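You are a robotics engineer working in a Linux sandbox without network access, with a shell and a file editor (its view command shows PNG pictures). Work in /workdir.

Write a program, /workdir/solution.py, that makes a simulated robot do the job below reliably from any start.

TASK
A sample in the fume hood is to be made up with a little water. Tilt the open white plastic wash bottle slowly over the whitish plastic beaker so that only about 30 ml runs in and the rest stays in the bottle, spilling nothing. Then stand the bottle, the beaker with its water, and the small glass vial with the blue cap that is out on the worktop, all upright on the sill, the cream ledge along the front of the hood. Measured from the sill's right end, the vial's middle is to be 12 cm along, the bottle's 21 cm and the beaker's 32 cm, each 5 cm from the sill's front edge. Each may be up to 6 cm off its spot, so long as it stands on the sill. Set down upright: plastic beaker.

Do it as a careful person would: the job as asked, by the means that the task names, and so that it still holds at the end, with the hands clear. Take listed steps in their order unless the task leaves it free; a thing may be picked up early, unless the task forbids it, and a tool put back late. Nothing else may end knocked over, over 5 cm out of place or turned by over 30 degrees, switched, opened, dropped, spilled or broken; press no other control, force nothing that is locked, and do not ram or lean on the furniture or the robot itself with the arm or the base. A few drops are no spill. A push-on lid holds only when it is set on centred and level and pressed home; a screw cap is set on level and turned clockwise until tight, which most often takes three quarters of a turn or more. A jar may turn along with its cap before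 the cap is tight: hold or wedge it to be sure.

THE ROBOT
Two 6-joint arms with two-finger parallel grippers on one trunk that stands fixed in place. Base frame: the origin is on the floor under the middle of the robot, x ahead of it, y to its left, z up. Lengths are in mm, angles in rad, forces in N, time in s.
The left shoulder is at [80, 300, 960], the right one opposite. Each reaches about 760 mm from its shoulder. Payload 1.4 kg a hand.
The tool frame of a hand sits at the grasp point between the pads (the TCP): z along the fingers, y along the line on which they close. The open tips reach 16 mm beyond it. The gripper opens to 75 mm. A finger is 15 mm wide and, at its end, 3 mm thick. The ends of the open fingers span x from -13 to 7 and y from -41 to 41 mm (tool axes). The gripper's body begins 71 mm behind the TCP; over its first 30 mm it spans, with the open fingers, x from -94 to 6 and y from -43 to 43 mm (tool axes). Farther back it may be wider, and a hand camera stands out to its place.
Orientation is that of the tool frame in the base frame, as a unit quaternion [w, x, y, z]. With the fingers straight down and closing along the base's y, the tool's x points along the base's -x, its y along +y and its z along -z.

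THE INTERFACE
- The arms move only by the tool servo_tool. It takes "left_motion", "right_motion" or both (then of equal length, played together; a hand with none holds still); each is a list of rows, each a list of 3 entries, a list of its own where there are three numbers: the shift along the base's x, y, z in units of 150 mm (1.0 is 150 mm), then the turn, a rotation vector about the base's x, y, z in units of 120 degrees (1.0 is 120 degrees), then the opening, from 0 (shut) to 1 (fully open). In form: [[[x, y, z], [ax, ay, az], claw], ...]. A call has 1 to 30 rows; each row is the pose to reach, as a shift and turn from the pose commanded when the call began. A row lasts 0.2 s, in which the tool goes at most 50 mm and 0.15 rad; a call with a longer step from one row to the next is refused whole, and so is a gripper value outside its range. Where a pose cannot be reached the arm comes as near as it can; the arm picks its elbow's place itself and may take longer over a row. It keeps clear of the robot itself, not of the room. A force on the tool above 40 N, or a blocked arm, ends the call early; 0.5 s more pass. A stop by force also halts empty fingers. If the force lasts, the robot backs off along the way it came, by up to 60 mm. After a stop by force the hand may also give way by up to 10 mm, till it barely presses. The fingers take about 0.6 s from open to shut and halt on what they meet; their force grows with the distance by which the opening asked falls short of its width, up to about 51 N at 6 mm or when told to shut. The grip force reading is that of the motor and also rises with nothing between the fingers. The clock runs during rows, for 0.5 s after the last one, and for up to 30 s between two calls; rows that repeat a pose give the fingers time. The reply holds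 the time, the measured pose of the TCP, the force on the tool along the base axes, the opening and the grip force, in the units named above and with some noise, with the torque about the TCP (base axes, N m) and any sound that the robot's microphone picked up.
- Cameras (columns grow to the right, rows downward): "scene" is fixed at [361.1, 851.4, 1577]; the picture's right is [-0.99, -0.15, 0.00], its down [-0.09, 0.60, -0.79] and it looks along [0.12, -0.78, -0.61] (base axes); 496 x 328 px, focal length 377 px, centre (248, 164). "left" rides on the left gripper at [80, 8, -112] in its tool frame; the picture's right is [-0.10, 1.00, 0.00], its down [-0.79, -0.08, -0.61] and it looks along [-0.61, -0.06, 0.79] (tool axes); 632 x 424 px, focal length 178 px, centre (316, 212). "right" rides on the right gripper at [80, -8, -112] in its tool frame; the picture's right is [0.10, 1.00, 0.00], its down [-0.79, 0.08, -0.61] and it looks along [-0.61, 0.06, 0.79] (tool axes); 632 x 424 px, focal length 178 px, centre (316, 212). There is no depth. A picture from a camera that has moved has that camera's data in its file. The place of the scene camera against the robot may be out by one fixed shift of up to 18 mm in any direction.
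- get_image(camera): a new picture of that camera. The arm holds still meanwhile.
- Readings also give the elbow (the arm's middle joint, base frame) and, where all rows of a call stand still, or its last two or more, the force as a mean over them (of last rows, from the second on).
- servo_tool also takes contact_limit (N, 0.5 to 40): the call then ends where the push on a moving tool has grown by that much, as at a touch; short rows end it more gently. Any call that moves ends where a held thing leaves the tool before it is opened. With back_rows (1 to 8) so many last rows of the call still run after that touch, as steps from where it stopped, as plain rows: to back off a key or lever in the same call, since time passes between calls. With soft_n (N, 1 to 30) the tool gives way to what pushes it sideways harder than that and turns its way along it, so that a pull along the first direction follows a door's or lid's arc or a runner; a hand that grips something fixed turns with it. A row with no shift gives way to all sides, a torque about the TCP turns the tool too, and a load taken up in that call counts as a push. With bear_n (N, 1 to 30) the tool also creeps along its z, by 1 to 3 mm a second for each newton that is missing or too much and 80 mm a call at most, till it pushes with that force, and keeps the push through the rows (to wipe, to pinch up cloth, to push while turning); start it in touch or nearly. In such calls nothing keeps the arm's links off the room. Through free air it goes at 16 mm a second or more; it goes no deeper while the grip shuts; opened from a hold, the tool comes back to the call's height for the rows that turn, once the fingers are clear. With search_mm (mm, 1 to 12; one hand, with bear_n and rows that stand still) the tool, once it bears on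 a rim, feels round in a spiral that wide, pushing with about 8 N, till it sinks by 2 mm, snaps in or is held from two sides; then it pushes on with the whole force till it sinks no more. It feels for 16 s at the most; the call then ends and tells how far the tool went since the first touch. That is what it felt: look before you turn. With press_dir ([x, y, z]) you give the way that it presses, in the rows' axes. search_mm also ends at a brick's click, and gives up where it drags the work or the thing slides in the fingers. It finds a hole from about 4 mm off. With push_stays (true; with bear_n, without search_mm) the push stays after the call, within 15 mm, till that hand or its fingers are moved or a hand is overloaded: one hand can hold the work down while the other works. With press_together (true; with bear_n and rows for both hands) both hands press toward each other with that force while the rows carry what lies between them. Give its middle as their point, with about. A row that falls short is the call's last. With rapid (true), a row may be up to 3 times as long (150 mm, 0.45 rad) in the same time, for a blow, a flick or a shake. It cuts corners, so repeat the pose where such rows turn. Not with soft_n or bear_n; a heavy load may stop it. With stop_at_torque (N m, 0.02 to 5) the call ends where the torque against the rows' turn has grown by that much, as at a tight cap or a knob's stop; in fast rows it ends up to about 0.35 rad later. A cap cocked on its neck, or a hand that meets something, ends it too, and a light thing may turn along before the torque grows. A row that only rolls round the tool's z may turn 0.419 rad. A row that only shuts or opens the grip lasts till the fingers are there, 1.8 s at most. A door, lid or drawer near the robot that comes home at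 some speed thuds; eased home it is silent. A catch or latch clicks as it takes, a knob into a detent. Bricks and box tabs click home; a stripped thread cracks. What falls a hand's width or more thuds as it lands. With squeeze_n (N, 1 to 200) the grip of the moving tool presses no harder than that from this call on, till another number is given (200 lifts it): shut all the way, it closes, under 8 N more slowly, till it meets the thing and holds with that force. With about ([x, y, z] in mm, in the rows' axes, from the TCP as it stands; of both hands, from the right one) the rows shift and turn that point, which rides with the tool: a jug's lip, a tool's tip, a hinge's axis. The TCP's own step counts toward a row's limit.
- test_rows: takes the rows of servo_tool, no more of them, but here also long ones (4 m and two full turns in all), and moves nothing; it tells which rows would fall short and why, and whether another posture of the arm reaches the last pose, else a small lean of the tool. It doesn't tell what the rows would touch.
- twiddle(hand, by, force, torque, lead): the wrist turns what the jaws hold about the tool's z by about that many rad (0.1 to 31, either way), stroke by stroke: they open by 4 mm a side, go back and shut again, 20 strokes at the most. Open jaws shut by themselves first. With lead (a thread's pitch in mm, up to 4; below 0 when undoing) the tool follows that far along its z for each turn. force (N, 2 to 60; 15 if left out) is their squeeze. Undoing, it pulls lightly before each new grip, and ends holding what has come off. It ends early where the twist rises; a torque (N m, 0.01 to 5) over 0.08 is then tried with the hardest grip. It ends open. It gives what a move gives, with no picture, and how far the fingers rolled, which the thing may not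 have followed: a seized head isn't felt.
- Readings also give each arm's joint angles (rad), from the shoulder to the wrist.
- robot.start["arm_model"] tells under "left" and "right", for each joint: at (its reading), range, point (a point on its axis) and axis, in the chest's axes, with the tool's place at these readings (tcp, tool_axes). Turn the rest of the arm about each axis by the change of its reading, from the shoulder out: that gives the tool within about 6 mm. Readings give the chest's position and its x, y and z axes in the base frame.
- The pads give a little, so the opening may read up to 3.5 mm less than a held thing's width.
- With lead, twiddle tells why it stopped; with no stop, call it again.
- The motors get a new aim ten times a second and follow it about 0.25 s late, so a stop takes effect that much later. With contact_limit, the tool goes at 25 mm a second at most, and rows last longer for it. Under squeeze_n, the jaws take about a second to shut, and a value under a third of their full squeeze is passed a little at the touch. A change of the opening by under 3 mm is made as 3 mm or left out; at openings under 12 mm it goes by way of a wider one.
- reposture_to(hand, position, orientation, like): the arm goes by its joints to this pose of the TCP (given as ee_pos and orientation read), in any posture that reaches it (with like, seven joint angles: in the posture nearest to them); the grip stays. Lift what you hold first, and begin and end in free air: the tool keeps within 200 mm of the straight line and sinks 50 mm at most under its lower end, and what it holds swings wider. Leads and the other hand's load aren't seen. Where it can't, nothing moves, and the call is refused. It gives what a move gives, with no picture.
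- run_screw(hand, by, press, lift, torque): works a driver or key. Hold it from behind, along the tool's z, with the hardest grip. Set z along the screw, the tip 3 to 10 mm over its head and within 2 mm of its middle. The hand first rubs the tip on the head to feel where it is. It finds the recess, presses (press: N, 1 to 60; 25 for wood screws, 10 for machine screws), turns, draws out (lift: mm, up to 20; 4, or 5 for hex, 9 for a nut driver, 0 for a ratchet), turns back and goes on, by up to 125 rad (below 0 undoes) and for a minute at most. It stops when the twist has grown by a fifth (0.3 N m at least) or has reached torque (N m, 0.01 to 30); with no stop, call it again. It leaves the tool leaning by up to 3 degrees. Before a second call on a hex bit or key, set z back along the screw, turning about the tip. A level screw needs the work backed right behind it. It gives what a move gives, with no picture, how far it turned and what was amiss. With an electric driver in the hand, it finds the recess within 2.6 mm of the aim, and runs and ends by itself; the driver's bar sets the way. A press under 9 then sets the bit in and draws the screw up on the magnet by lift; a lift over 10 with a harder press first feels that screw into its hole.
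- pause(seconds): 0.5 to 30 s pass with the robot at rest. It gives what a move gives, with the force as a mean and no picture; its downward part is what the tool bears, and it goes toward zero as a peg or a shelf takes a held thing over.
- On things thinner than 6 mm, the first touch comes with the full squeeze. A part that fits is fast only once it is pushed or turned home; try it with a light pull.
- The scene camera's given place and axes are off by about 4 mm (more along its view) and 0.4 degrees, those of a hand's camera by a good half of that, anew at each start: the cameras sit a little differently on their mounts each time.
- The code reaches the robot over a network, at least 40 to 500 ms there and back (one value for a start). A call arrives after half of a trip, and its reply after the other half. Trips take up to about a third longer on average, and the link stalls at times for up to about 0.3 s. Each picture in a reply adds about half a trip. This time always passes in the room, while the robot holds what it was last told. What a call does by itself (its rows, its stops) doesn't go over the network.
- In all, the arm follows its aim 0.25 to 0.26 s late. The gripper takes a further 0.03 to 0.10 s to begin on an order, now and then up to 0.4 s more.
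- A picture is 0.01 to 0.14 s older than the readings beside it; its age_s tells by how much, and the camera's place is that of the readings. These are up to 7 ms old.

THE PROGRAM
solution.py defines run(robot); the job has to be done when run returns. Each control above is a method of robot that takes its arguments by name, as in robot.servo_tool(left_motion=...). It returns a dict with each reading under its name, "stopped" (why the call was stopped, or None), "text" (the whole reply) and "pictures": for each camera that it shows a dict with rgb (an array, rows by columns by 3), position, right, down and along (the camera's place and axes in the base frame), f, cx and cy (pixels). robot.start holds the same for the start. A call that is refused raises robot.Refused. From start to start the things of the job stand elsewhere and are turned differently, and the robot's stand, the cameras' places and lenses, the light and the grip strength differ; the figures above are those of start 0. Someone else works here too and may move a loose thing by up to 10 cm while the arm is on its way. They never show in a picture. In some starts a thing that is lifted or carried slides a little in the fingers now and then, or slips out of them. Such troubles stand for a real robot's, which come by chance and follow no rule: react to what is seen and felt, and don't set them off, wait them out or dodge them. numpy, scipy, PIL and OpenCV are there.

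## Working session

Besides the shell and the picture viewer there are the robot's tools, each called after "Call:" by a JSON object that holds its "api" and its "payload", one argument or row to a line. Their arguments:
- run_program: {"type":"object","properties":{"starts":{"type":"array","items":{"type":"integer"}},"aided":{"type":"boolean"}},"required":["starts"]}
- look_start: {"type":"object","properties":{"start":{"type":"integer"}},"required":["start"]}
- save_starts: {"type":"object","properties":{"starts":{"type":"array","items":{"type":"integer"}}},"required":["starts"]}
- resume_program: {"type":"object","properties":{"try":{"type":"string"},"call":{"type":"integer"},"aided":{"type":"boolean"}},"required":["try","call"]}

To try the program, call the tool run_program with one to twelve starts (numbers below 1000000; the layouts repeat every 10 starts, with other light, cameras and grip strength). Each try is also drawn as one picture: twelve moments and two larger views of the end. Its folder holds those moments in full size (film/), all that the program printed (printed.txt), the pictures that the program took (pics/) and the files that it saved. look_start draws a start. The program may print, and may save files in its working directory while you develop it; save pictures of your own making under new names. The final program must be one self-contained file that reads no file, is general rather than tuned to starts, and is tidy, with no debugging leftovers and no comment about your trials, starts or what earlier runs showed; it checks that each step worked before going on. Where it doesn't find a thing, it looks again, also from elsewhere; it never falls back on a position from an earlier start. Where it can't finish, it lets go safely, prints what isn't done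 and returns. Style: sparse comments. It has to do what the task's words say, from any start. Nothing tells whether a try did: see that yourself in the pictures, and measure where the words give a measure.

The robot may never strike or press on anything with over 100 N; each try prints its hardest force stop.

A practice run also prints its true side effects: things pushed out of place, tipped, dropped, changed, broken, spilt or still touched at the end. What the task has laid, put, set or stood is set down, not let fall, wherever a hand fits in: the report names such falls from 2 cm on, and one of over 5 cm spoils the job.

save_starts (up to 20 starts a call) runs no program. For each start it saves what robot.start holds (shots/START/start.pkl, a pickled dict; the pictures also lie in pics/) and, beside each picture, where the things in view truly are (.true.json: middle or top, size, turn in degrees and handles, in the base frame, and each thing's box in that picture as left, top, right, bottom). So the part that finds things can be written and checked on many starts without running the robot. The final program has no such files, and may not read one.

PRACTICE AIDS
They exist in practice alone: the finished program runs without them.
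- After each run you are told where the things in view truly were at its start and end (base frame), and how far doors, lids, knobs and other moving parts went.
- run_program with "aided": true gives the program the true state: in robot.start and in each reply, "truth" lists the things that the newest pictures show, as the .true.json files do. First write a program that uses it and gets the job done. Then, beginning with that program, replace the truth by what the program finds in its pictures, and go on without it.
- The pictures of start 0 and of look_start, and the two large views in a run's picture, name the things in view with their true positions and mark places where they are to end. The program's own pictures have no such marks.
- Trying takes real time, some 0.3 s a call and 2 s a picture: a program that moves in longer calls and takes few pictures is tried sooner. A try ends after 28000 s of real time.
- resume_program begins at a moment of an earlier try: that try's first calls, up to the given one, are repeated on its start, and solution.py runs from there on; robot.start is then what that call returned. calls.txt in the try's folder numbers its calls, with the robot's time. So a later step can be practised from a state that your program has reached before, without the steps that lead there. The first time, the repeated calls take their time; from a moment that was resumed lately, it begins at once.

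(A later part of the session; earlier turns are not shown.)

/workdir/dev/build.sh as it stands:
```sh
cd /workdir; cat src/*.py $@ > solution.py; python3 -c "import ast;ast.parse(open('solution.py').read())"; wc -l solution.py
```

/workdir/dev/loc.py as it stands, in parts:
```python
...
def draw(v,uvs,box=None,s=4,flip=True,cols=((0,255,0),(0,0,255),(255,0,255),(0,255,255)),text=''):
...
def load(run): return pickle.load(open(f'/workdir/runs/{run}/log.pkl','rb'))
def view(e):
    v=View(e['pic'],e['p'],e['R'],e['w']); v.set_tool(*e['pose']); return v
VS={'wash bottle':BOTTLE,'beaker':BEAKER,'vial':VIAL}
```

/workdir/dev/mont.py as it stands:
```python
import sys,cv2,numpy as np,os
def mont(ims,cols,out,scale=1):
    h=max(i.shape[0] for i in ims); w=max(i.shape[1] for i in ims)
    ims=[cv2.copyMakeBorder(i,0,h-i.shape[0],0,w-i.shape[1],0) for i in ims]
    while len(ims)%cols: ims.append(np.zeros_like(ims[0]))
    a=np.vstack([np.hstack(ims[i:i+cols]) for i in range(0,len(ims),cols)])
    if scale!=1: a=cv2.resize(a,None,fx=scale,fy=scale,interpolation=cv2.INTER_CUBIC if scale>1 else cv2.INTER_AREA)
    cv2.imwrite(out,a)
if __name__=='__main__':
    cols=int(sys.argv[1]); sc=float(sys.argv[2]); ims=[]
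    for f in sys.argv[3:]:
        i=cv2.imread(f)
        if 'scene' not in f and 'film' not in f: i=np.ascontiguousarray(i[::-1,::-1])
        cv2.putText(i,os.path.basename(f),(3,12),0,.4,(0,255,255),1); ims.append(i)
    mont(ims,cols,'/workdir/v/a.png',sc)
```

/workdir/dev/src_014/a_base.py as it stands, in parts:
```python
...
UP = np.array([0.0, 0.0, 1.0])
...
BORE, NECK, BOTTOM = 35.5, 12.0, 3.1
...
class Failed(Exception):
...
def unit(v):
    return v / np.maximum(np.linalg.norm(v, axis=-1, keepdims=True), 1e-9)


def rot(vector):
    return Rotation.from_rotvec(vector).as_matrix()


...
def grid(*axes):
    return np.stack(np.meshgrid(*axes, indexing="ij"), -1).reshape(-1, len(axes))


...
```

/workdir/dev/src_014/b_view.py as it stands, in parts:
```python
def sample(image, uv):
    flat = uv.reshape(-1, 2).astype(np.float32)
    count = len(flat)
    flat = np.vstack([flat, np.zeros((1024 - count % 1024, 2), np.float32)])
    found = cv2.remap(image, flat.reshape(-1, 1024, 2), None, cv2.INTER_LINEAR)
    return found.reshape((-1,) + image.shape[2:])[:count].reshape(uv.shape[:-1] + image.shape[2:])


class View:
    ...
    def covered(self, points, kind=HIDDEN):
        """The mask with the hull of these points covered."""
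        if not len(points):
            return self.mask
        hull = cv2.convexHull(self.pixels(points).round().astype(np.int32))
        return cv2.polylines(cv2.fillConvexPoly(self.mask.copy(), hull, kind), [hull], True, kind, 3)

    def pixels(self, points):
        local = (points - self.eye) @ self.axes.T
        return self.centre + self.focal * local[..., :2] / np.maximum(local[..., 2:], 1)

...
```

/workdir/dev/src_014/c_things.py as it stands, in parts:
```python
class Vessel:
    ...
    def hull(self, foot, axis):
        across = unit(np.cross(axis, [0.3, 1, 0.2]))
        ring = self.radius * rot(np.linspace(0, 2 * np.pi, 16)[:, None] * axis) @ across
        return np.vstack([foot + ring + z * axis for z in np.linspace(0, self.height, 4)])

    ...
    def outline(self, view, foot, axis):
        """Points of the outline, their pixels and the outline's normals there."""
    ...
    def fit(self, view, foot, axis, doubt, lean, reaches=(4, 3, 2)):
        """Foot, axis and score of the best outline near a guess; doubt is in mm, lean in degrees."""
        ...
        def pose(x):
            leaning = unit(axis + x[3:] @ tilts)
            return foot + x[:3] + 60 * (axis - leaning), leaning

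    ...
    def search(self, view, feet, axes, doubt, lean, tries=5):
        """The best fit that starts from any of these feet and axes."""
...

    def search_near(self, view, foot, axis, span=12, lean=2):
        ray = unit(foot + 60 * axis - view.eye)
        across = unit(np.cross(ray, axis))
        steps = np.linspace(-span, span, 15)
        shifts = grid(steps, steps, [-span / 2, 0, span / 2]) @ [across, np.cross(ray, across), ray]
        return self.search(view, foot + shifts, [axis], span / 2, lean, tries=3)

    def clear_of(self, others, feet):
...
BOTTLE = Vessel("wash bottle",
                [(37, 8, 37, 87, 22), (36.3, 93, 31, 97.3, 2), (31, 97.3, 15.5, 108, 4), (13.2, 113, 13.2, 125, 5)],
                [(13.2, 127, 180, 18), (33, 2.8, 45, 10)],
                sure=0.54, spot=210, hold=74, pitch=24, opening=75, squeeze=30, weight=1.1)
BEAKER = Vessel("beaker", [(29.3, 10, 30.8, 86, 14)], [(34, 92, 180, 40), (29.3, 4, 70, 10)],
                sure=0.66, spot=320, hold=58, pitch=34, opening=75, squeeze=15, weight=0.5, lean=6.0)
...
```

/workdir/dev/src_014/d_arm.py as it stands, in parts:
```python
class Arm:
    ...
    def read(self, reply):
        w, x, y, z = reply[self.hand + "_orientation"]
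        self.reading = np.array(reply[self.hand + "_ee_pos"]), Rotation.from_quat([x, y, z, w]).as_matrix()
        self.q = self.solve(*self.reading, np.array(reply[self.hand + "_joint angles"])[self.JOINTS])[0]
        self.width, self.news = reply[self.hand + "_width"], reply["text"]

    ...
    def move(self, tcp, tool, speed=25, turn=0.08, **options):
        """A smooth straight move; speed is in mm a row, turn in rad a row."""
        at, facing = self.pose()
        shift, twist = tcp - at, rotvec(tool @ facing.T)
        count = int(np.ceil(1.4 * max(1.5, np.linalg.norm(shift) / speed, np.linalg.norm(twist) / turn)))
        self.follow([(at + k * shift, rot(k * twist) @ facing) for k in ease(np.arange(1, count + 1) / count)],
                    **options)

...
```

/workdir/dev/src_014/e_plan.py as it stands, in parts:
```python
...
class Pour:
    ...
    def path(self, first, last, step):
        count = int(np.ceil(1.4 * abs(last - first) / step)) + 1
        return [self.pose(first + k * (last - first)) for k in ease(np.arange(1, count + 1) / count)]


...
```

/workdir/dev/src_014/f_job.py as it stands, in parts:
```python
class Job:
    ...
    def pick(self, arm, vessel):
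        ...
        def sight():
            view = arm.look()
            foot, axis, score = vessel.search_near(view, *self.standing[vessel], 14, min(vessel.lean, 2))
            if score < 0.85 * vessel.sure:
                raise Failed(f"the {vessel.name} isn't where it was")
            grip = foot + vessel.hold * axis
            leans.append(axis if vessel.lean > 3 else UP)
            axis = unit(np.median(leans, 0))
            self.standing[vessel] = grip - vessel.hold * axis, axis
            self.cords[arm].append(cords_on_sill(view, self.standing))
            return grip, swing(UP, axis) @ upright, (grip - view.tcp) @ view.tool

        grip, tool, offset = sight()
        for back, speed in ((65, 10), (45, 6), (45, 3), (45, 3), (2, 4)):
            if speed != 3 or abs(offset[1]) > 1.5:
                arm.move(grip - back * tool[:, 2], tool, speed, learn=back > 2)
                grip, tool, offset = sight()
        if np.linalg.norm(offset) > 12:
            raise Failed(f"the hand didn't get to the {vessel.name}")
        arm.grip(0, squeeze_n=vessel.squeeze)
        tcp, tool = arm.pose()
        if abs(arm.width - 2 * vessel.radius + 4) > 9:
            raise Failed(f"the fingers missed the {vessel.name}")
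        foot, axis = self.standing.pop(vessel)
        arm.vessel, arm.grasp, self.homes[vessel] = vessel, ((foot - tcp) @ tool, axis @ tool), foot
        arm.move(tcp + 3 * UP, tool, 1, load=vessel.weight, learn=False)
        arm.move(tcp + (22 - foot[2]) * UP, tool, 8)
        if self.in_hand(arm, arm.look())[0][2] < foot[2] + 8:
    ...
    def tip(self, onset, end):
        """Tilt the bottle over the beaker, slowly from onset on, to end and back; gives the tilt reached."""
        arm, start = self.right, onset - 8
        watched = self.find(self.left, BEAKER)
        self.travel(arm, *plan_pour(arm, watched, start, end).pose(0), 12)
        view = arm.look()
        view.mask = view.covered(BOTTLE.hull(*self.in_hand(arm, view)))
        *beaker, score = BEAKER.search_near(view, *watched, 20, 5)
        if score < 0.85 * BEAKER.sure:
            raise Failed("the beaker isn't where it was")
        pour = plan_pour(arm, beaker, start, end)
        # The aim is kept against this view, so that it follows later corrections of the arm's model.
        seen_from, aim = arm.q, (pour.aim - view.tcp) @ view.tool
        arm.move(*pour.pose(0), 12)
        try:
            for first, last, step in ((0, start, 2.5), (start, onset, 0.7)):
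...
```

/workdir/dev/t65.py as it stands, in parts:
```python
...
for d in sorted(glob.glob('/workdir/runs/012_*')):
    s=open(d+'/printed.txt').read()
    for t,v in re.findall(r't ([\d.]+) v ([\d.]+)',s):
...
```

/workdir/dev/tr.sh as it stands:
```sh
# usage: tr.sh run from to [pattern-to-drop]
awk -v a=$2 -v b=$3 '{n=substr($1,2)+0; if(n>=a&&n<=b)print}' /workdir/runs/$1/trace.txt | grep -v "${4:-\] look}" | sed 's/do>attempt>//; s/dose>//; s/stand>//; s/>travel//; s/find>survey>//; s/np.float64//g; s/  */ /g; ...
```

View /workdir/v/a.png

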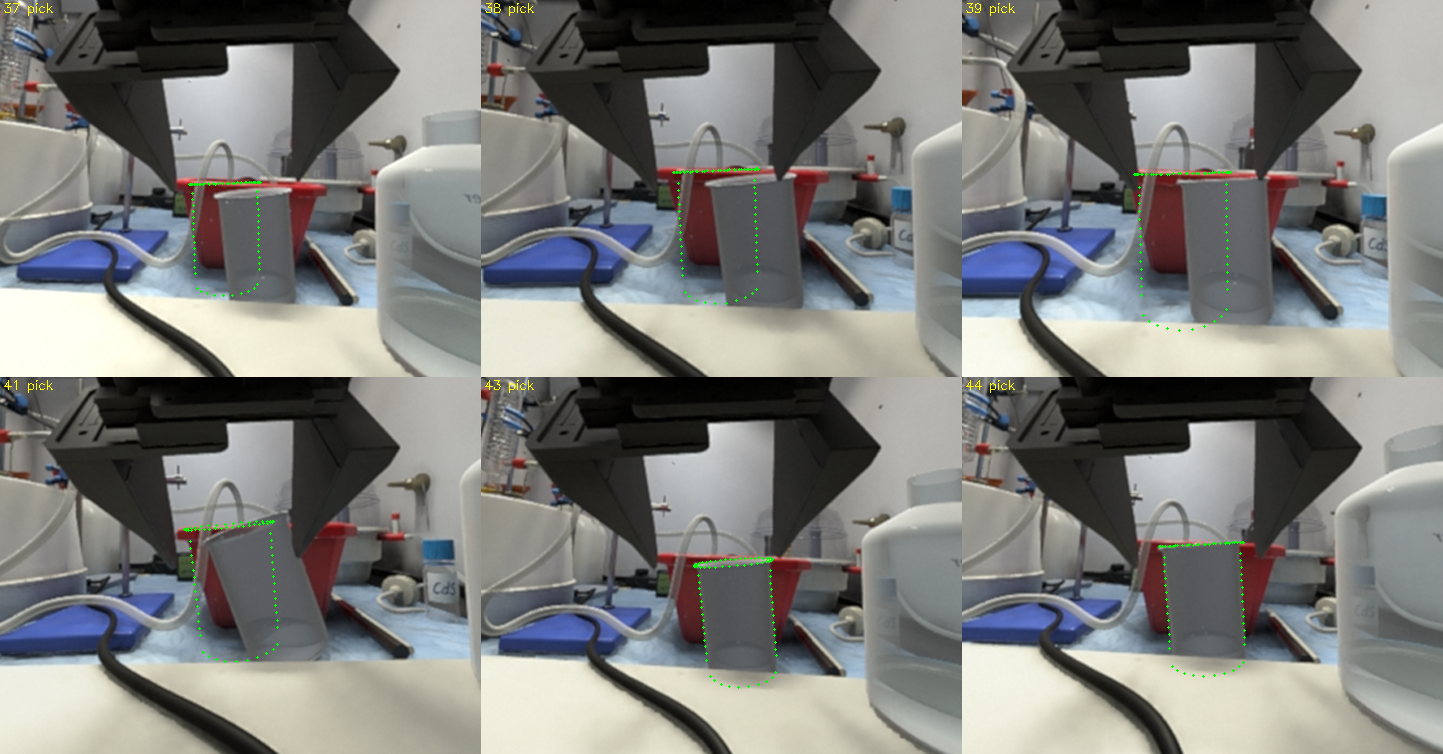

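```bash
cd /workdir; cat > dev/t71.py <<'E'
import re,glob,numpy as np
np.set_printoptions(precision=1,suppress=True,linewidth=170)
vec=lambda s:np.array(s.split(),float)
for d in sorted(glob.glob('/workdir/runs/01[234]_*')):
    last={}; out=[]; tag=''; big=[]
    for l in open(d+'/trace.txt'):
        m=re.search(r'\] look \d+ (\w+) (\S*) n (\d)',l)
        if m: cam,tag=m.group(1),m.group(2)
        m=re.search(r'(all|near) (wash bottle|beaker|vial) \[(.*?)\] tilt (\S+) score (\S+)',l)
        if m:
            how,n,f,sc=m.group(1),m.group(2)[-6:],vec(m.group(3)),float(m.group(5))
            if how=='near' and n in last and last[n][1]=='all' and (tag=='pick' or (tag=='tip' and cam=='right')): out.append('%s%s %+3.0f,%+3.0f %.2f'%(tag[0],n[:2],*(f-last[n][0])[:2],sc))
            if sc>{'bottle':.5,'beaker':.6,'vial':.38}[n] or how=='near': last[n]=(f,how)
        m=re.search(r'\[(\d+) .*move (\w+) (\S+) \d+ to .* miss \[(.*?)\]',l)
        if m and np.linalg.norm(vec(m.group(4)))>8.5 and m.group(3)!='find_hood': big.append('%s:%s:%s:%.0f'%(m.group(1),m.group(2)[0],m.group(3)[-7:],np.linalg.norm(vec(m.group(4)))))
    print(d[14:].replace('start',''),' | '.join(out),'  MISS',' '.join(big))
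E
python3 dev/t71.py
```

```text
012_40 pbo  -2, +3 0.62 | tbe  -6, +7 0.89 | tbe -10, -3 0.77 | pbe  -2, +3 0.83 | pvi  -6, -4 0.58   MISS 70:r:tip:11 121:l:ut_down:12
012_41 pbo  +2, -7 0.58 | tbe -10, +4 0.84 | tbe  -9, -6 0.87 | pbe  +1, -0 0.86 | pvi -10, -4 0.64   MISS 
012_42 pbo  -3, -2 0.60 | tbe  -8, +8 0.88 | tbe  -3, -0 0.83 | pbe  -1, +2 0.79 | pvi  -2, -1 0.58   MISS 
012_47 pbo  -3,-10 0.55 | pbo  +4, -2 0.55 | tbe  -5,+11 0.87 | tbe  -4, +2 0.83 | pbe  -2, -1 0.77 | pvi  -1, +0 0.60   MISS 61:r:tip:9 63:r:tip:9 95:r:tip:9
012_53 pbo  +4, -2 0.60 | tbe  -4, +8 0.87 | tbe  -5, +5 0.91 | pbe  -5, -0 0.80 | pvi  -2, +1 0.61   MISS 70:r:tip:9
012_64 pbo  -1, -5 0.59 | tbe  -6, +8 0.91 | pbe  -2, -1 0.76 | pvi  +5, -0 0.60   MISS 
012_75 pbo  -3, -3 0.59 | tbe  -5, +5 0.89 | pbe  -4, +0 0.84 | pvi  -0, +0 0.63   MISS 
012_81 pbo  +2, -7 0.59 | tbe  -7, +2 0.81 | pbe  -8, -1 0.83 | pvi  -3, -3 0.57   MISS 
013_100 pbo  -3, -1 0.60 | tbe  -9, +5 0.91 | pbe  -0, +1 0.81 | pvi  -5, -4 0.64   MISS 38:r:tip:12 123:r:ut_down:10
013_101 pbo  +2, -5 0.67 | tbe  -8, -2 0.74 | pbe  -2, +7 0.81 | pvi  -2, -2 0.53   MISS 
013_102 pbo  -3, -1 0.62 | tbe  -3, +2 0.92 | pbe  -6, +2 0.89 | pvi  -6, +4 0.60   MISS 38:r:tip:9
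013_103 pbo  -0, -4 0.58 | tbe  -6,+10 0.90 | tbe  -8, +6 0.81 | pbe  -7, +5 0.90 | pvi  +0, +1 0.59   MISS 
013_104 pbo  -6, -8 0.55 | tbe  +0,+11 0.92 | pbe  -0, -5 0.74 | pvi  +6, -0 0.62   MISS 
013_105 pbo  +2, -2 0.61 | tbe  -3, +6 0.95 | pbe  -1, +6 0.76 | pvi  -2, +1 0.67   MISS 
013_106 pbo  -3, -1 0.58 | tbe  -4, +8 0.89 | pbe  -5, -6 0.84 | pvi  +5, +0 0.61   MISS 
013_107 pbo  -4, -4 0.55 | tbe  -7, +8 0.87 | pbe  -2, +1 0.84 | pvi  +1, -2 0.59   MISS 41:r:tip:9 43:r:tip:9
013_108 pbo  -4, -7 0.66 | tbe  -1, +8 0.94 | pbe  -2, -0 0.82 | pvi  +2, -2 0.56   MISS 
013_109 pbo  -5, +0 0.60 | tbe  -4, +9 0.90 | tbe  -5, +1 0.80 | pbe  -4,-14 0.84 | pvi  -3, -0 0.59   MISS 
014_1018 pbo  -3, -5 0.59 | tbe  -4,+10 0.86 | pbe  -2, +4 0.82 | pvi  -6, +1 0.58   MISS 
014_1119 pbo  -6, +5 0.60 | tbe  -5, +8 0.83 | tbe  -2, -3 0.84 | pbe  -2, +7 0.60 | pbe -11, -8 0.82 | pvi  -2, -0 0.63   MISS 70:r:tip:12 112:l:pick:19 120:l:release:9
014_1221 pbo  +2, -8 0.62 | tbe -11, +7 0.86 | pbe  +0, -2 0.83 | pvi  -9, -3 0.63   MISS 
014_1322 pbo  -1, -2 0.62 | tbe  -5, +1 0.93 | pbe  -9, +3 0.88 | pvi  -3, -0 0.62   MISS 
014_210 pbo  -3, +1 0.61 | tbe -10,+10 0.86 | pbe  -7, +2 0.81 | pvi -10, -3 0.65   MISS 
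014_311 pbo  +2, -6 0.63 | tbe  -8, +6 0.94 | pbe  -6, +4 0.83 | pvi  -8, -2 0.69   MISS 
014_412 pbo  -2, -1 0.59 | tbe  -3, +8 0.90 | pbe  -2, +4 0.84 | pvi  -4, +0 0.58   MISS 
014_513 pbo  -2, -2 0.64 | pbo  +3, -1 0.60 | tbe  +1, +8 0.87 | pbe  -1, +7 0.76 | pvi  -4, +0 0.67   MISS 59:r:tip:10
014_614 pbo  -0, -7 0.60 | tbe  -3, +7 0.86 | pbe  -6, +4 0.81 | pvi  -0, -1 0.62   MISS 
014_715 pbo  +2, -2 0.60 | tbe  -2, +4 0.95 | pbe  +0, +1 0.87 | pvi  -2, +2 0.62   MISS 40:r:tip:9
014_816 pbo  -4, -5 0.63 | pbo  +2, -3 0.65 | tbe  -5,+12 0.86 | pbe  -6, -1 0.88 | pvi  -3, -1 0.59   MISS 57:r:tip:10
014_917 pbo  -3, -5 0.64 | tbe  -8,+12 0.87 | pbe  -5, +3 0.78 | pvi  -2, +0 0.65   MISS 
```

```bash
cd /workdir; python3 - <<'E'
def sub(f,a,b):
    s=open(f).read(); assert s.count(a)==1,(f,a,s.count(a)); open(f,'w').write(s.replace(a,b))
sub('src/c_things.py','''    def search_near(self, view, foot, axis, span=12, lean=2):
        ray = unit(foot + 60 * axis - view.eye)
        across = unit(np.cross(ray, axis))
        steps = np.linspace(-span, span, 15)
        shifts = grid(steps, steps, [-span / 2, 0, span / 2]) @ [across, np.cross(ray, across), ray]
        return self.search(view, foot + shifts, [axis], span / 2, lean, tries=3)
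''','''    def search_near(self, view, foot, axis, span, lean, wider=1):
        """The best fit within span mm of a place, and wider times as far to the sides."""
        ray = unit(foot + 60 * axis - view.eye)
        across = unit(np.cross(ray, axis))
        steps = span / 7 * grid(np.arange(-7 * wider, 7 * wider + 1), np.arange(-7, 8), [-3.5, 0, 3.5])
        shifts = steps @ [across, np.cross(ray, across), ray]
        return self.search(view, foot + shifts, [axis], span / 2, lean, tries=2 + wider)
''')
sub('src/f_job.py',"*self.standing[vessel], 14, min(vessel.lean, 2))","*self.standing[vessel], 14, min(vessel.lean, 2), 3)")
sub('src/f_job.py',"BEAKER.search_near(view, *watched, 20, 5)","BEAKER.search_near(view, *watched, 20, 5, 2)")
sub('src/f_job.py','''                arm.move(grip - back * tool[:, 2], tool, speed, learn=back > 2)
                grip, tool, offset = sight()
''','''                arm.move(grip - back * tool[:, 2], tool, speed, learn=back > 2)
                if np.linalg.norm(grip - back * tool[:, 2] - arm.pose()[0]) > 14:
                    raise Failed(f"something holds the hand back from the {vessel.name}")
                grip, tool, offset = sight()
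''')
E
cat > dev/t72.py <<'E'
exec(open('/workdir/dev/loc.py').read())
from multiprocessing import Pool
import os
def job(d):
    L=load(os.path.basename(d)); out=[]; rng=np.random.default_rng(1); held=None
    for i,e in enumerate(L):
        if not e['fits']: continue
        n,f,a,sc=e['fits'][-1]; ves=VS[n]
        pick=e['tag'].endswith('pick') and e['w']>ves.opening-2
        tip=e['tag']=='tip' and e['cam']=='right' and n=='beaker'
        if not(pick or tip): continue
        v=view(e)
        if tip: v.mask=v.covered(BOTTLE.hull(*e['fits'][0][1:3]))
        for big in (0,1):
            g=f+[rng.uniform(-6,6),rng.choice([-1,1])*(25 if big else 4),rng.uniform(-3,3)]
            r=ves.search_near(v,g,a if ves is BEAKER else UP,*((20,5,2) if tip else (14,min(ves.lean,2),3)))
            dd=((r[0]+ves.hold*r[1])-(f+ves.hold*a))
            out.append((os.path.basename(d),i,n,tip,big,sc,r[2],dd@v.tool[:,1] if pick else dd[1],np.linalg.norm(dd)))
    return out
R=sum(Pool(2).map(job,sorted(glob.glob('/workdir/runs/01[34]_*'))),[])
for n in VS:
  for tip in (False,True):
    for big in (0,1):
        r=[x for x in R if x[2:5]==(n,tip,big)]
        if r:
            A=np.array([x[5:] for x in r]); print(n,'tip' if tip else 'pick','big' if big else 'small',len(r),'score min %.2f'%A[:,1].min(),'lat sd %.1f'%A[:,2].std(),'dist p90 %.1f'%np.percentile(A[:,3],90),[(x[0][9:],x[1],'%.2f>%.2f %.0f %.0f'%x[5:]) for x in r if abs(x[7])>5 or x[8]>13])
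E
time OMP_NUM_THREADS=1 python3 dev/t72.py
```

```text
wash bottle pick small 102 score min 0.51 lat sd 0.1 dist p90 0.7 []
wash bottle pick big 102 score min 0.55 lat sd 0.2 dist p90 3.6 []
beaker pick small 103 score min 0.50 lat sd 5.3 dist p90 2.1 [('1119', 37, '0.60>0.88 -26 31'), ('1119', 38, '0.63>0.85 -28 30'), ('1119', 39, '0.59>0.85 -30 30'), ('1119', 40, '0.59>0.64 -26 26')]
beaker pick big 103 score min 0.51 lat sd 3.7 dist p90 2.8 [('1119', 37, '0.60>0.87 -26 31'), ('1119', 38, '0.63>0.85 -28 30'), ('1119', 41, '0.50>0.51 -5 12')]
beaker tip small 25 score min 0.74 lat sd 0.1 dist p90 0.2 []
beaker tip big 25 score min 0.73 lat sd 0.6 dist p90 0.5 []
vial pick small 93 score min 0.45 lat sd 0.1 dist p90 3.4 []
vial pick big 93 score min 0.46 lat sd 0.2 dist p90 7.9 [('100', 38, '0.50>0.55 1 14'), ('311', 37, '0.51>0.58 1 16')]
real	2m45.283s
user	4m30.652s
sys	0m5.103s
```

```bash
cd /workdir; cat > dev/t73.py <<'E'
exec(open('/workdir/dev/loc.py').read())
import os,re
ims=[]
for d in sorted(sum([glob.glob('/workdir/runs/%s_*'%r) for r in sys.argv[1:]],[])):
    L=load(os.path.basename(d))
    es=[e for e in L if e['cam']=='left' and e['tag']=='' and e['fits'] and e['fits'][-1][0]=='beaker']
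    e=es[-1]; v=view(e); _,f,a,sc=e['fits'][-1]
    f,a,sc=BEAKER.fit(v,f,UP,4,0.5)
    front=unit(np.cross(np.cross(a,v.eye-f),a))
    th=np.radians(np.linspace(-75,75,90)); z=np.arange(40,-4,-0.25)
    out=28.2*rot(th[:,None]*a)@front
    P=f+out[None]+z[:,None,None]*a
    w=sample(v.smooth,v.pixels(P)).mean(2)
    lo,hi=np.percentile(w[:140],[1,99]); im=np.clip((w-lo)/(hi-lo+1)*230+10,0,255).astype(np.uint8)
    im=cv2.cvtColor(cv2.resize(im,(150,176)),cv2.COLOR_GRAY2BGR); im=cv2.copyMakeBorder(im,14,2,22,2,0)
    for h in (0,10,20,30): y=14+int((40-h)*4); cv2.line(im,(16,y),(26,y),(0,255,255),1); cv2.putText(im,str(h),(0,y+4),0,.35,(0,255,255),1)
    ml=re.search(r'about (\d+)',open(d+'/printed.txt').read()).group(1)
    cv2.putText(im,'%s: %s ml'%(d.split('start')[1],ml),(24,11),0,.42,(0,255,0),1); ims.append(im)
mont(ims,8,'/workdir/v/a.png')
E
python3 dev/t73.py 013 014
```

```text
(no output)
```

View /workdir/v/a.png

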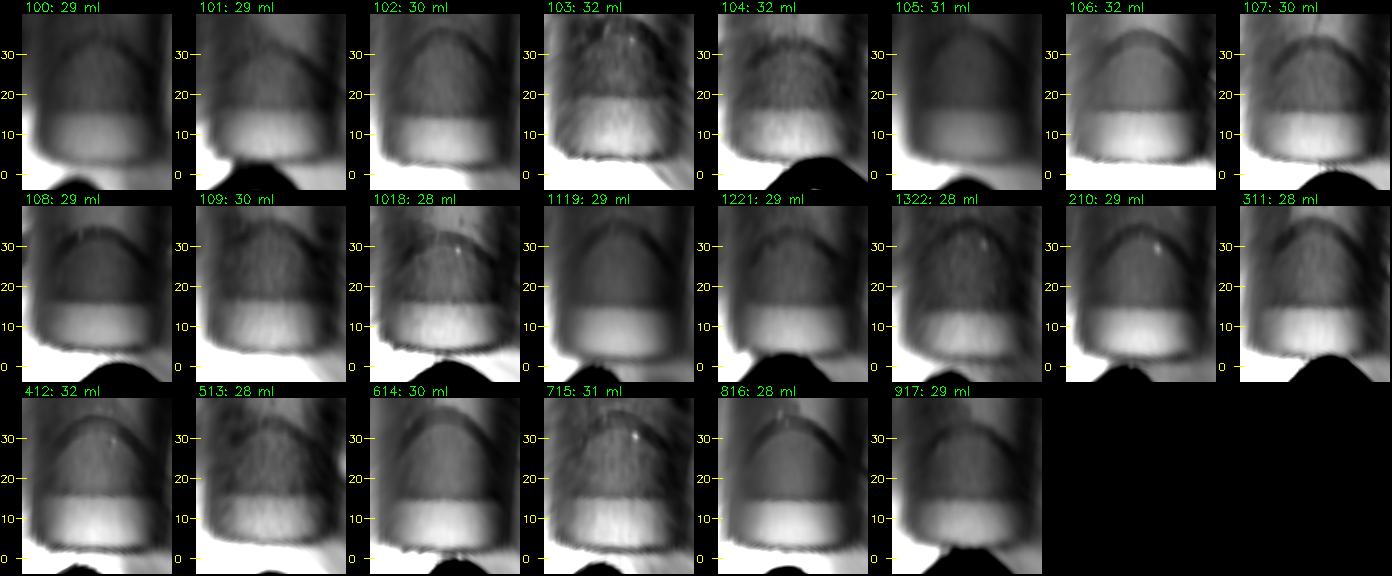

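```bash
cd /workdir; cat > dev/t74.py <<'E'
exec(open('/workdir/dev/loc.py').read())
import os,re
from scipy.ndimage import gaussian_filter1d as g1
def depth(v,f,a):
    f,a,sc=BEAKER.fit(v,f,UP,4,0.5)
    front=unit(np.cross(np.cross(a,v.eye-f),a))
    th=np.radians(np.linspace(-35,35,40)); z=np.arange(-4,30,0.1)
    P=f+(28.2*rot(th[:,None]*a)@front)[None]+z[:,None,None]*a
    w=np.median(np.log(sample(v.smooth,v.pixels(P)).mean(2)+5),1)
    d=g1(w,3,order=1); top=z[np.argmin(np.where((z>8)&(z<26),d,0))]
    return top,z[np.argmax(np.where((z>0)&(z<7),d,-1))],f[2],sc
if __name__=='__main__':
  for d in sorted(sum([glob.glob('/workdir/runs/%s_*'%r) for r in sys.argv[1:]],[])):
    L=load(os.path.basename(d))
    es=[e for e in L if e['cam']=='left' and e['tag'] in('','put_down') and e['fits'] and e['fits'][-1][0]=='beaker']
    r=np.array([depth(view(e),*e['fits'][-1][1:3]) for e in es])
    s=open(d+'/printed.txt').read()
    print(d.split('start')[1].ljust(5),'prog',re.search(r'about (\d+)',s).group(1),'top',r[:,0],'bot',r[:,1],'ml %.1f'%((np.median(r[:,0])-2.7)*2.5),'|',' '.join(re.findall(r'[vt] [\d.]+',s)))
E
python3 dev/t74.py 012 013 014
```

```text
40    prog 32 top [14.3 14.4 14.3 15.6] bot [1.1 0.8 0.4 5. ] ml 29.1 | v 79.0 t 99.7 v 52.6 t 100.0 v 47.4 t 32
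41    prog 31 top [15.  14.3 14.2 15.6] bot [5.  1.2 1.  5.1] ml 29.9 | v 62.9 t 102.4 v 38.6 t 103.0 v 32.2 t 31
42    prog 28 top [14.6 14.1 14.2 14.5] bot [2.2 1.1 0.8 4.5] ml 29.1 | v 82.7 v 85.0 t 99.3 v 54.8 t 28
47    prog 32 top [15.5 14.7 14.9 16.6] bot [1.3 0.9 0.7 0. ] ml 31.3 | v 79.6 t 99.7 v 52.6 t 100.4 v 47.5 t 32
53    prog 27 top [13.6 13.1 13.1 13.7] bot [1.9 1.5 1.3 4.7] ml 26.6 | v 65.7 t 102.1 v 38.9 t 102.1 v 38.7 t 27
64    prog 27 top [14.3 13.4 13.2 14.3] bot [0.1 1.1 1.  4.7] ml 27.9 | v 83.0 t 99.0 v 55.9 t 27
75    prog 27 top [14.3 13.2 13.9 14. ] bot [0.3 1.1 1.7 4.7] ml 28.1 | v 68.8 t 101.6 v 41.7 t 27
81    prog 31 top [13.9 13.7 14.1 15.8] bot [1.1 0.7 0.9 5.7] ml 28.3 | v 86.8 t 98.8 v 56.3 t 31
100   prog 29 top [24.4 23.6 23.3 15.3] bot [0.7 1.5 1.  4.3] ml 51.9 | v 64.5 t 103.1 v 35.5 t 29
101   prog 29 top [14.2 13.4 13.3 15.6] bot [0.  1.7 1.6 0. ] ml 27.8 | v 78.4 t 100.3 v 49.4 t 29
102   prog 30 top [15.  14.  13.8 14.1] bot [2.1 1.2 0.8 3.7] ml 28.4 | v 88.7 t 98.7 v 58.4 t 30
103   prog 32 top [17.2 17.4 17.3 19.2] bot [1.2 1.7 3.1 5.2] ml 36.6 | v 62.2 t 102.7 v 36.2 t 103.8 v 30.4 t 32
104   prog 32 top [23.2 15.3 15.3 15.7] bot [2.  1.6 1.2 1. ] ml 32.0 | v 64.4 t 103.1 v 32.7 t 32
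105   prog 31 top [25.5 24.7 23.4 15.9] bot [0.9 0.8 1.2 5.1] ml 53.4 | v 63.0 t 103.4 v 31.7 t 31
106   prog 32 top [15.9 15.6 15.9 15.5] bot [2.6 1.9 2.1 4.2] ml 32.6 | v 73.6 t 101.1 v 42.0 t 32
107   prog 30 top [15.1 14.8 14.5 15.2] bot [0.  1.3 0.7 0. ] ml 30.6 | v 87.3 t 98.7 v 57.2 t 30
108   prog 29 top [13.8 14.2 14.  15.8] bot [1.9 1.4 0.9 0. ] ml 28.5 | v 90.5 t 98.2 v 61.8 t 29
109   prog 30 top [15.9 15.9 16.4 16.3] bot [0.  2.3 3.  5.2] ml 33.5 | v 86.3 t 98.6 v 60.1 t 98.7 v 55.9 t 30
1018  prog 28 top [13.7 15.  14.3 15.6] bot [1.6 1.8 0.7 0. ] ml 29.9 | v 65.1 t 102.8 v 37.4 t 28
1119  prog 29 top [25.9 15.1 14.2 14.4] bot [5.6 1.9 0.9 2.9] ml 30.1 | v 90.4 t 97.9 v 65.8 t 98.2 v 61.5 t 29
1221  prog 29 top [14.2 14.4 16.  14.7] bot [1.7 1.2 2.7 2. ] ml 29.6 | v 90.2 t 98.4 v 61.3 t 29
1322  prog 28 top [14.4 13.6 13.6 13.5] bot [1.6 0.9 1.3 3.3] ml 27.3 | v 84.5 t 99.6 v 56.1 t 28
210   prog 29 top [24.8 14.2 14.4 14.2] bot [1.7 1.4 0.  3.2] ml 29.0 | v 68.4 t 102.3 v 39.3 t 29
311   prog 28 top [14.6 14.5 14.4] bot [1.7 0.  0.5] ml 29.5 | v 73.5 t 101.2 v 45.1 t 28
412   prog 32 top [15.9 15.6 23.3 15.3] bot [0.5 1.7 1.4 3.1] ml 32.6 | v 68.4 t 102.7 v 36.3 t 32
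513   prog 28 top [14.9 14.6 13.6 15.5] bot [0.  1.4 0.7 5.6] ml 30.1 | v 82.7 t 99.3 v 54.2 t 28
614   prog 30 top [13.6 14.2 14.3 14.2] bot [1.4 1.3 1.1 3.2] ml 28.8 | v 92.4 t 98.0 v 62.7 t 30
715   prog 31 top [25.1 14.6 14.4 14.9] bot [1.  1.2 1.2 3.2] ml 30.1 | v 84.2 t 99.2 v 53.0 t 31
816   prog 28 top [14.3 14.6 14.8 14.2] bot [1.9 1.3 1.7 3.6] ml 29.4 | v 81.3 t 99.6 v 53.7 t 28
917   prog 29 top [13.9 14.2 13.4 14.4] bot [2.  1.4 0.7 1. ] ml 28.4 | v 76.0 t 100.5 v 47.3 t 29
```

```bash
cd /workdir; for r in 013_start103 013_start109 014_start513 012_start40 012_start81; do echo $r; grep -E "level|volume [0-9]|tipped|hand wash" runs/$r/trace.txt | awk '/level/{printf "L%s/%s(last %s) ", $4,$6,$9} /volume/{print "=> " $4} /tipped/{print "tipped",$4} /hand wash/{ if(match($0,/tool \[.*roll [-0-9.]+/)) {s=substr($0,RSTART+5,RLENGTH-5); gsub(/ +/," ",s); gsub(/pitch /,"p",s); gsub(/roll /,"r",s); printf "%s ", s}}' | head -3 | cut -c1-700; done
```

```text
013_start103
[ 1.2 -1. 1.5] p23.4 r-0.2 [ 1.2 -0.9 1.6] p23.4 r-0.2 L18.9/1.4(last 18.9) => right
=> right
[ 1.1 -0.6 1.8] p23.8 r-0.2 L19.0/2.4(last 19.1) => right
013_start109
[ 2.1 -2.2 1. ] p24.4 r-0.6 [ 2.1 -2.1 0.8] p24.3 r-0.7 L56.4/1.0(last 56.4) => right
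=> right
[ 2.2 -2.1 0.6] p24.3 r-0.7 L24.9/1.3(last 24.8) => right
014_start513
[ 5.2 -2. 0.4] p23.6 r-0.7 [ 5.2 -2. 0.5] p23.7 r-0.8 L23.8/1.4(last 23.8) => right
=> right
[ 7.9 -1.7 1. ] p25.9 r-0.2 L23.9/2.9(last 24.0) => right
012_start40
[0.7 1.5 2.9] p23.5 r-0.0 [0.8 1.6 2.9] p23.6 r0.0 L55.8/1.0(last 55.8) => right
=> right
[1.1 1.7 3.1] p24.1 r-0.2 L23.2/1.4(last 23.1) => right
012_start81
[ 1.6 -1.9 3.1] p23.6 r-0.0 [ 1.5 -2.1 2.9] p23.7 r-0.0 L25.0/1.4(last 25.0) => right
=> right
[ 1.7 -2. 2.9] p23.9 r-0.1 L25.0/2.2(last 25.0) => right
```

```bash
cd /workdir; cat > dev/t75.py <<'E'
exec(open('/workdir/dev/loc.py').read())
ims=[]
for r in sys.argv[1:]:
  L=load(r); k=0
  for i,e in enumerate(L):
    if e['tag']=='volume':
        k+=1
        if k>4: break
        v=view(e); _,f,a,sc=e['fits'][-1]
        front=unit(np.cross(np.cross(a,v.eye-f),a)); near=BORE*rot(np.radians(np.arange(-56,57,1))[:,None]*a)@front
        z=np.arange(34,-3,-0.2); row=[]
        for out in (near,-near):
            line=f+out+(z[:,None]-out[:,2]/a[2])[...,None]*a
            w=sample(v.smooth,v.pixels(line)).mean(2); lo,hi=np.percentile(w,[1,99]); row.append(np.clip((w-lo)/(hi-lo+1)*240,0,255).astype(np.uint8))
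        im=cv2.cvtColor(cv2.resize(np.hstack(row),(300,185)),cv2.COLOR_GRAY2BGR); im=cv2.copyMakeBorder(im,0,2,20,2,0)
        for h in (0,5,10,15,20,25,30): y=int((34-h)*5); cv2.line(im,(16,y),(24,y),(0,255,255),1); cv2.line(im,(166,y),(174,y),(0,255,255),1); cv2.putText(im,str(h),(0,y+4),0,.35,(0,255,255),1)
        cv2.putText(im,'%s:%d'%(r[9:],i),(24,11),0,.42,(0,255,0),1); ims.append(im)
mont(ims,4,'/workdir/v/a.png')
E
python3 dev/t75.py 013_start103 013_start109 013_start104
```

```text
(no output)
```

View /workdir/v/a.png

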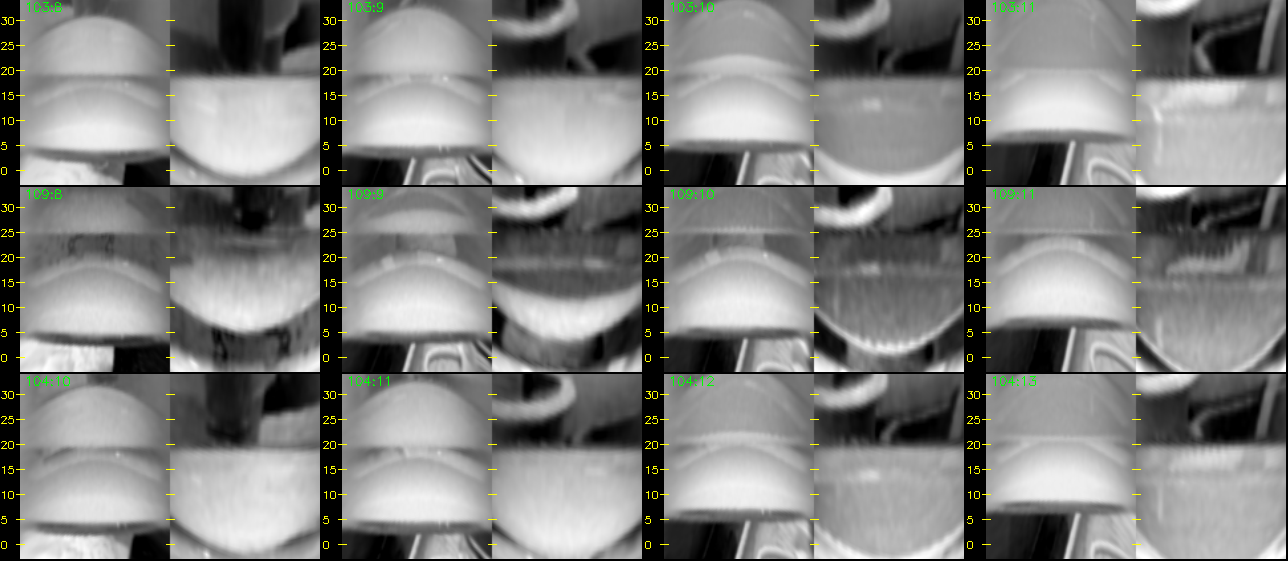

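```bash
cd /workdir; sh dev/tr.sh 013_start103 28 92 xxxx | grep -E "level|volume [0-9]|tipped|hand bottle|plan" | sed -E 's/hand bottle \[[^]]*\]//' | cut -c1-110; cat > dev/t76.py <<'E'
exec(open('/workdir/dev/loc.py').read())
ims=[]
for r in sys.argv[1:]:
    L=load(r)
    es=[e for e in L if e['cam']=='left' and e['tag'] in('','put_down') and e['fits'] and e['fits'][-1][0]=='beaker']
    for e in (es[0],es[-1]):
        v=view(e); _,f,a,sc=e['fits'][-1]; uv=BEAKER.outline(v,f,a)[1]
        im=draw(v,[uv],s=3 if e is es[0] else 4.5,text=r); ims.append(im)
mont(ims,4,'/workdir/v/a.png')
E
python3 dev/t76.py 013_start103 013_start104
```

```text
[28 58s]  tilt 3.3 score 0.73 tool [1.2 -0.7 2.2] pitch 23.9 roll -0.3
[28 58s] level 18.9 margin 2.9 | last 18.5 3.4
[29 60s] move right volume 3 to [117.2 178.5 167.6] miss [0.2 -0.8 2.2] [0.1 -0.4 -0.1] bias [-2 2 -2 -2 -5 -1
[31 62s]  tilt 6.8 score 0.72 tool [1.1 -0.6 1.8] pitch 23.6 roll -0.2
[31 62s] level 18.8 margin 3.4 | last 18.5 1.6
[31 62s] volume 62.2 poured 0.0
[33 66s] plan 115.0 26 [134.5 292.6 139.9] [85. 103.5] 0.0s
[35 71s]  tilt 0.6 score 0.71 tool [1.3 -0.7 2.3] pitch 23.7 roll -0.1
[35 71s] plan 115.0 26 [129.1 298.7 139.7] [85. 103.5] 0.0s
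[39 85s]  tilt 83.4 score 0.75 tool [3.3 -1.2 0.2] pitch 25.5 roll -0.7
[42 93s]  tilt 93.5 score 0.75 tool [3.5 -1. 0.7] pitch 25.0 roll -0.5
[49 114s]  tilt 102.7 score 0.81 tool [5.8 -1.2 0. ] pitch 26.8 roll -0.6
[52 131s] tipped 102.7 [93. 103.5]
[54 134s]  tilt 6.3 score 0.63 tool [6.2 -1. 1.4] pitch 30.9 roll -0.1
[54 134s] level 13.1 margin 32.1 | last 13.1 32.1
[55 136s] move right volume 5 to [113.2 151.8 172. ] miss [-0.9 -0.1 2.7] [0.1 -0.3 0.1] bias [0 4 1 4 -1 -1] 
[57 139s]  tilt 0.4 score 0.72 tool [4.7 -0.4 2.3] pitch 32.2 roll -0.0
[57 139s] level 12.5 margin 22.8 | last 11.6 22.6
[58 141s] move right volume 3 to [115.8 164.8 171. ] miss [-0.9 -0.2 1. ] [0. -0.2 -0.1] bias [-1 7 -3 5 -3 -2
[60 143s]  tilt 3.8 score 0.76 tool [4.8 -0.6 1.8] pitch 32.0 roll -0.0
[60 143s] level 12.3 margin 21.8 | last 12.1 20.6
[61 146s] move right volume 3 to [120. 179.1 170.3] miss [0.7 -1.4 1. ] [-0.3 0.2 -0.1] bias [1 2 5 -3 -4 1] w
[63 148s]  tilt 6.9 score 0.78 tool [4.8 -0.6 1.6] pitch 32.2 roll -0.1
[63 148s] level 12.3 margin 20.7 | last 12.0 2.6
[63 148s] volume 36.2 poured 25.9
[64 148s] plan 115.0 26 [138.2 288.9 144. ] [89.6 103.6] 0.0s
[66 153s]  tilt 1.5 score 0.70 tool [6.6 -1. 1.7] pitch 34.1 roll -0.1
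[66 153s] plan 115.0 26 [131.4 292.2 151.5] [89.6 103.6] 0.1s
[70 169s]  tilt 88.8 score 0.77 tool [8.1 -1.4 0.7] pitch 33.9 roll -0.0
[73 176s]  tilt 97.1 score 0.77 tool [7.7 -1.4 0.7] pitch 33.3 roll -0.3
[79 191s]  tilt 103.8 score 0.77 tool [7.8 -1.2 1. ] pitch 33.6 roll -0.2
[82 209s] tipped 103.8 [97.6 103.6]
[84 211s]  tilt 0.6 score 0.64 tool [6.9 -0.6 1.5] pitch 33.9 roll -0.0
[84 211s] level 11.6 margin 20.3 | last 11.6 20.3
[85 214s] move right volume 5 to [113.9 151.6 172.5] miss [-0.5 -0.3 2.8] [0.4 0.1 0.1] bias [1 -3 10 -1 -1 1]
[87 216s]  tilt 2.7 score 0.73 tool [4.8 -0.6 1.8] pitch 32.2 roll -0.0
[87 216s] level 11.1 margin 16.7 | last 10.4 17.1
[88 218s] move right volume 3 to [116.2 165.2 170.7] miss [-0.8 -0.7 2.6] [0.3 -0.2 0.1] bias [2 2 8 0 2 1] w 
[90 221s]  tilt 3.6 score 0.73 tool [4.6 -0.6 1.7] pitch 32.3 roll -0.0
[90 221s] level 10.9 margin 16.6 | last 10.6 17.0
[91 223s] move right volume 3 to [120. 179.1 170.1] miss [-0.8 0.1 0.3] [-0.1 0. -0.4] bias [0 2 9 -2 -4 -2] w
```

View /workdir/v/a.png

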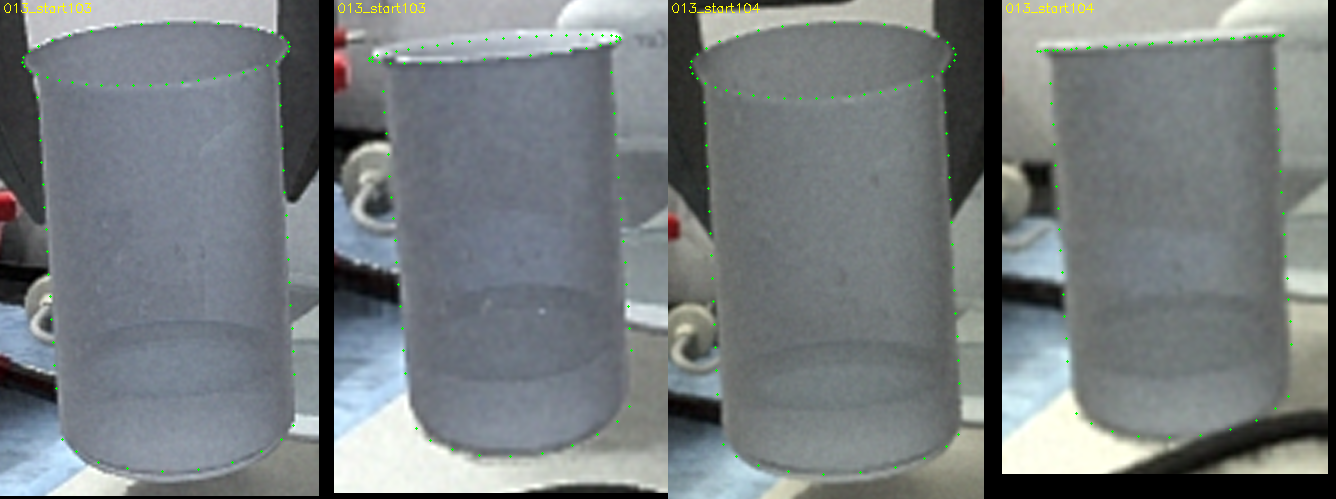

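```bash
cd /workdir; sh dev/build.sh dev/hook.py; cp -r src dev/src_015
```

```text
1052 solution.py
```

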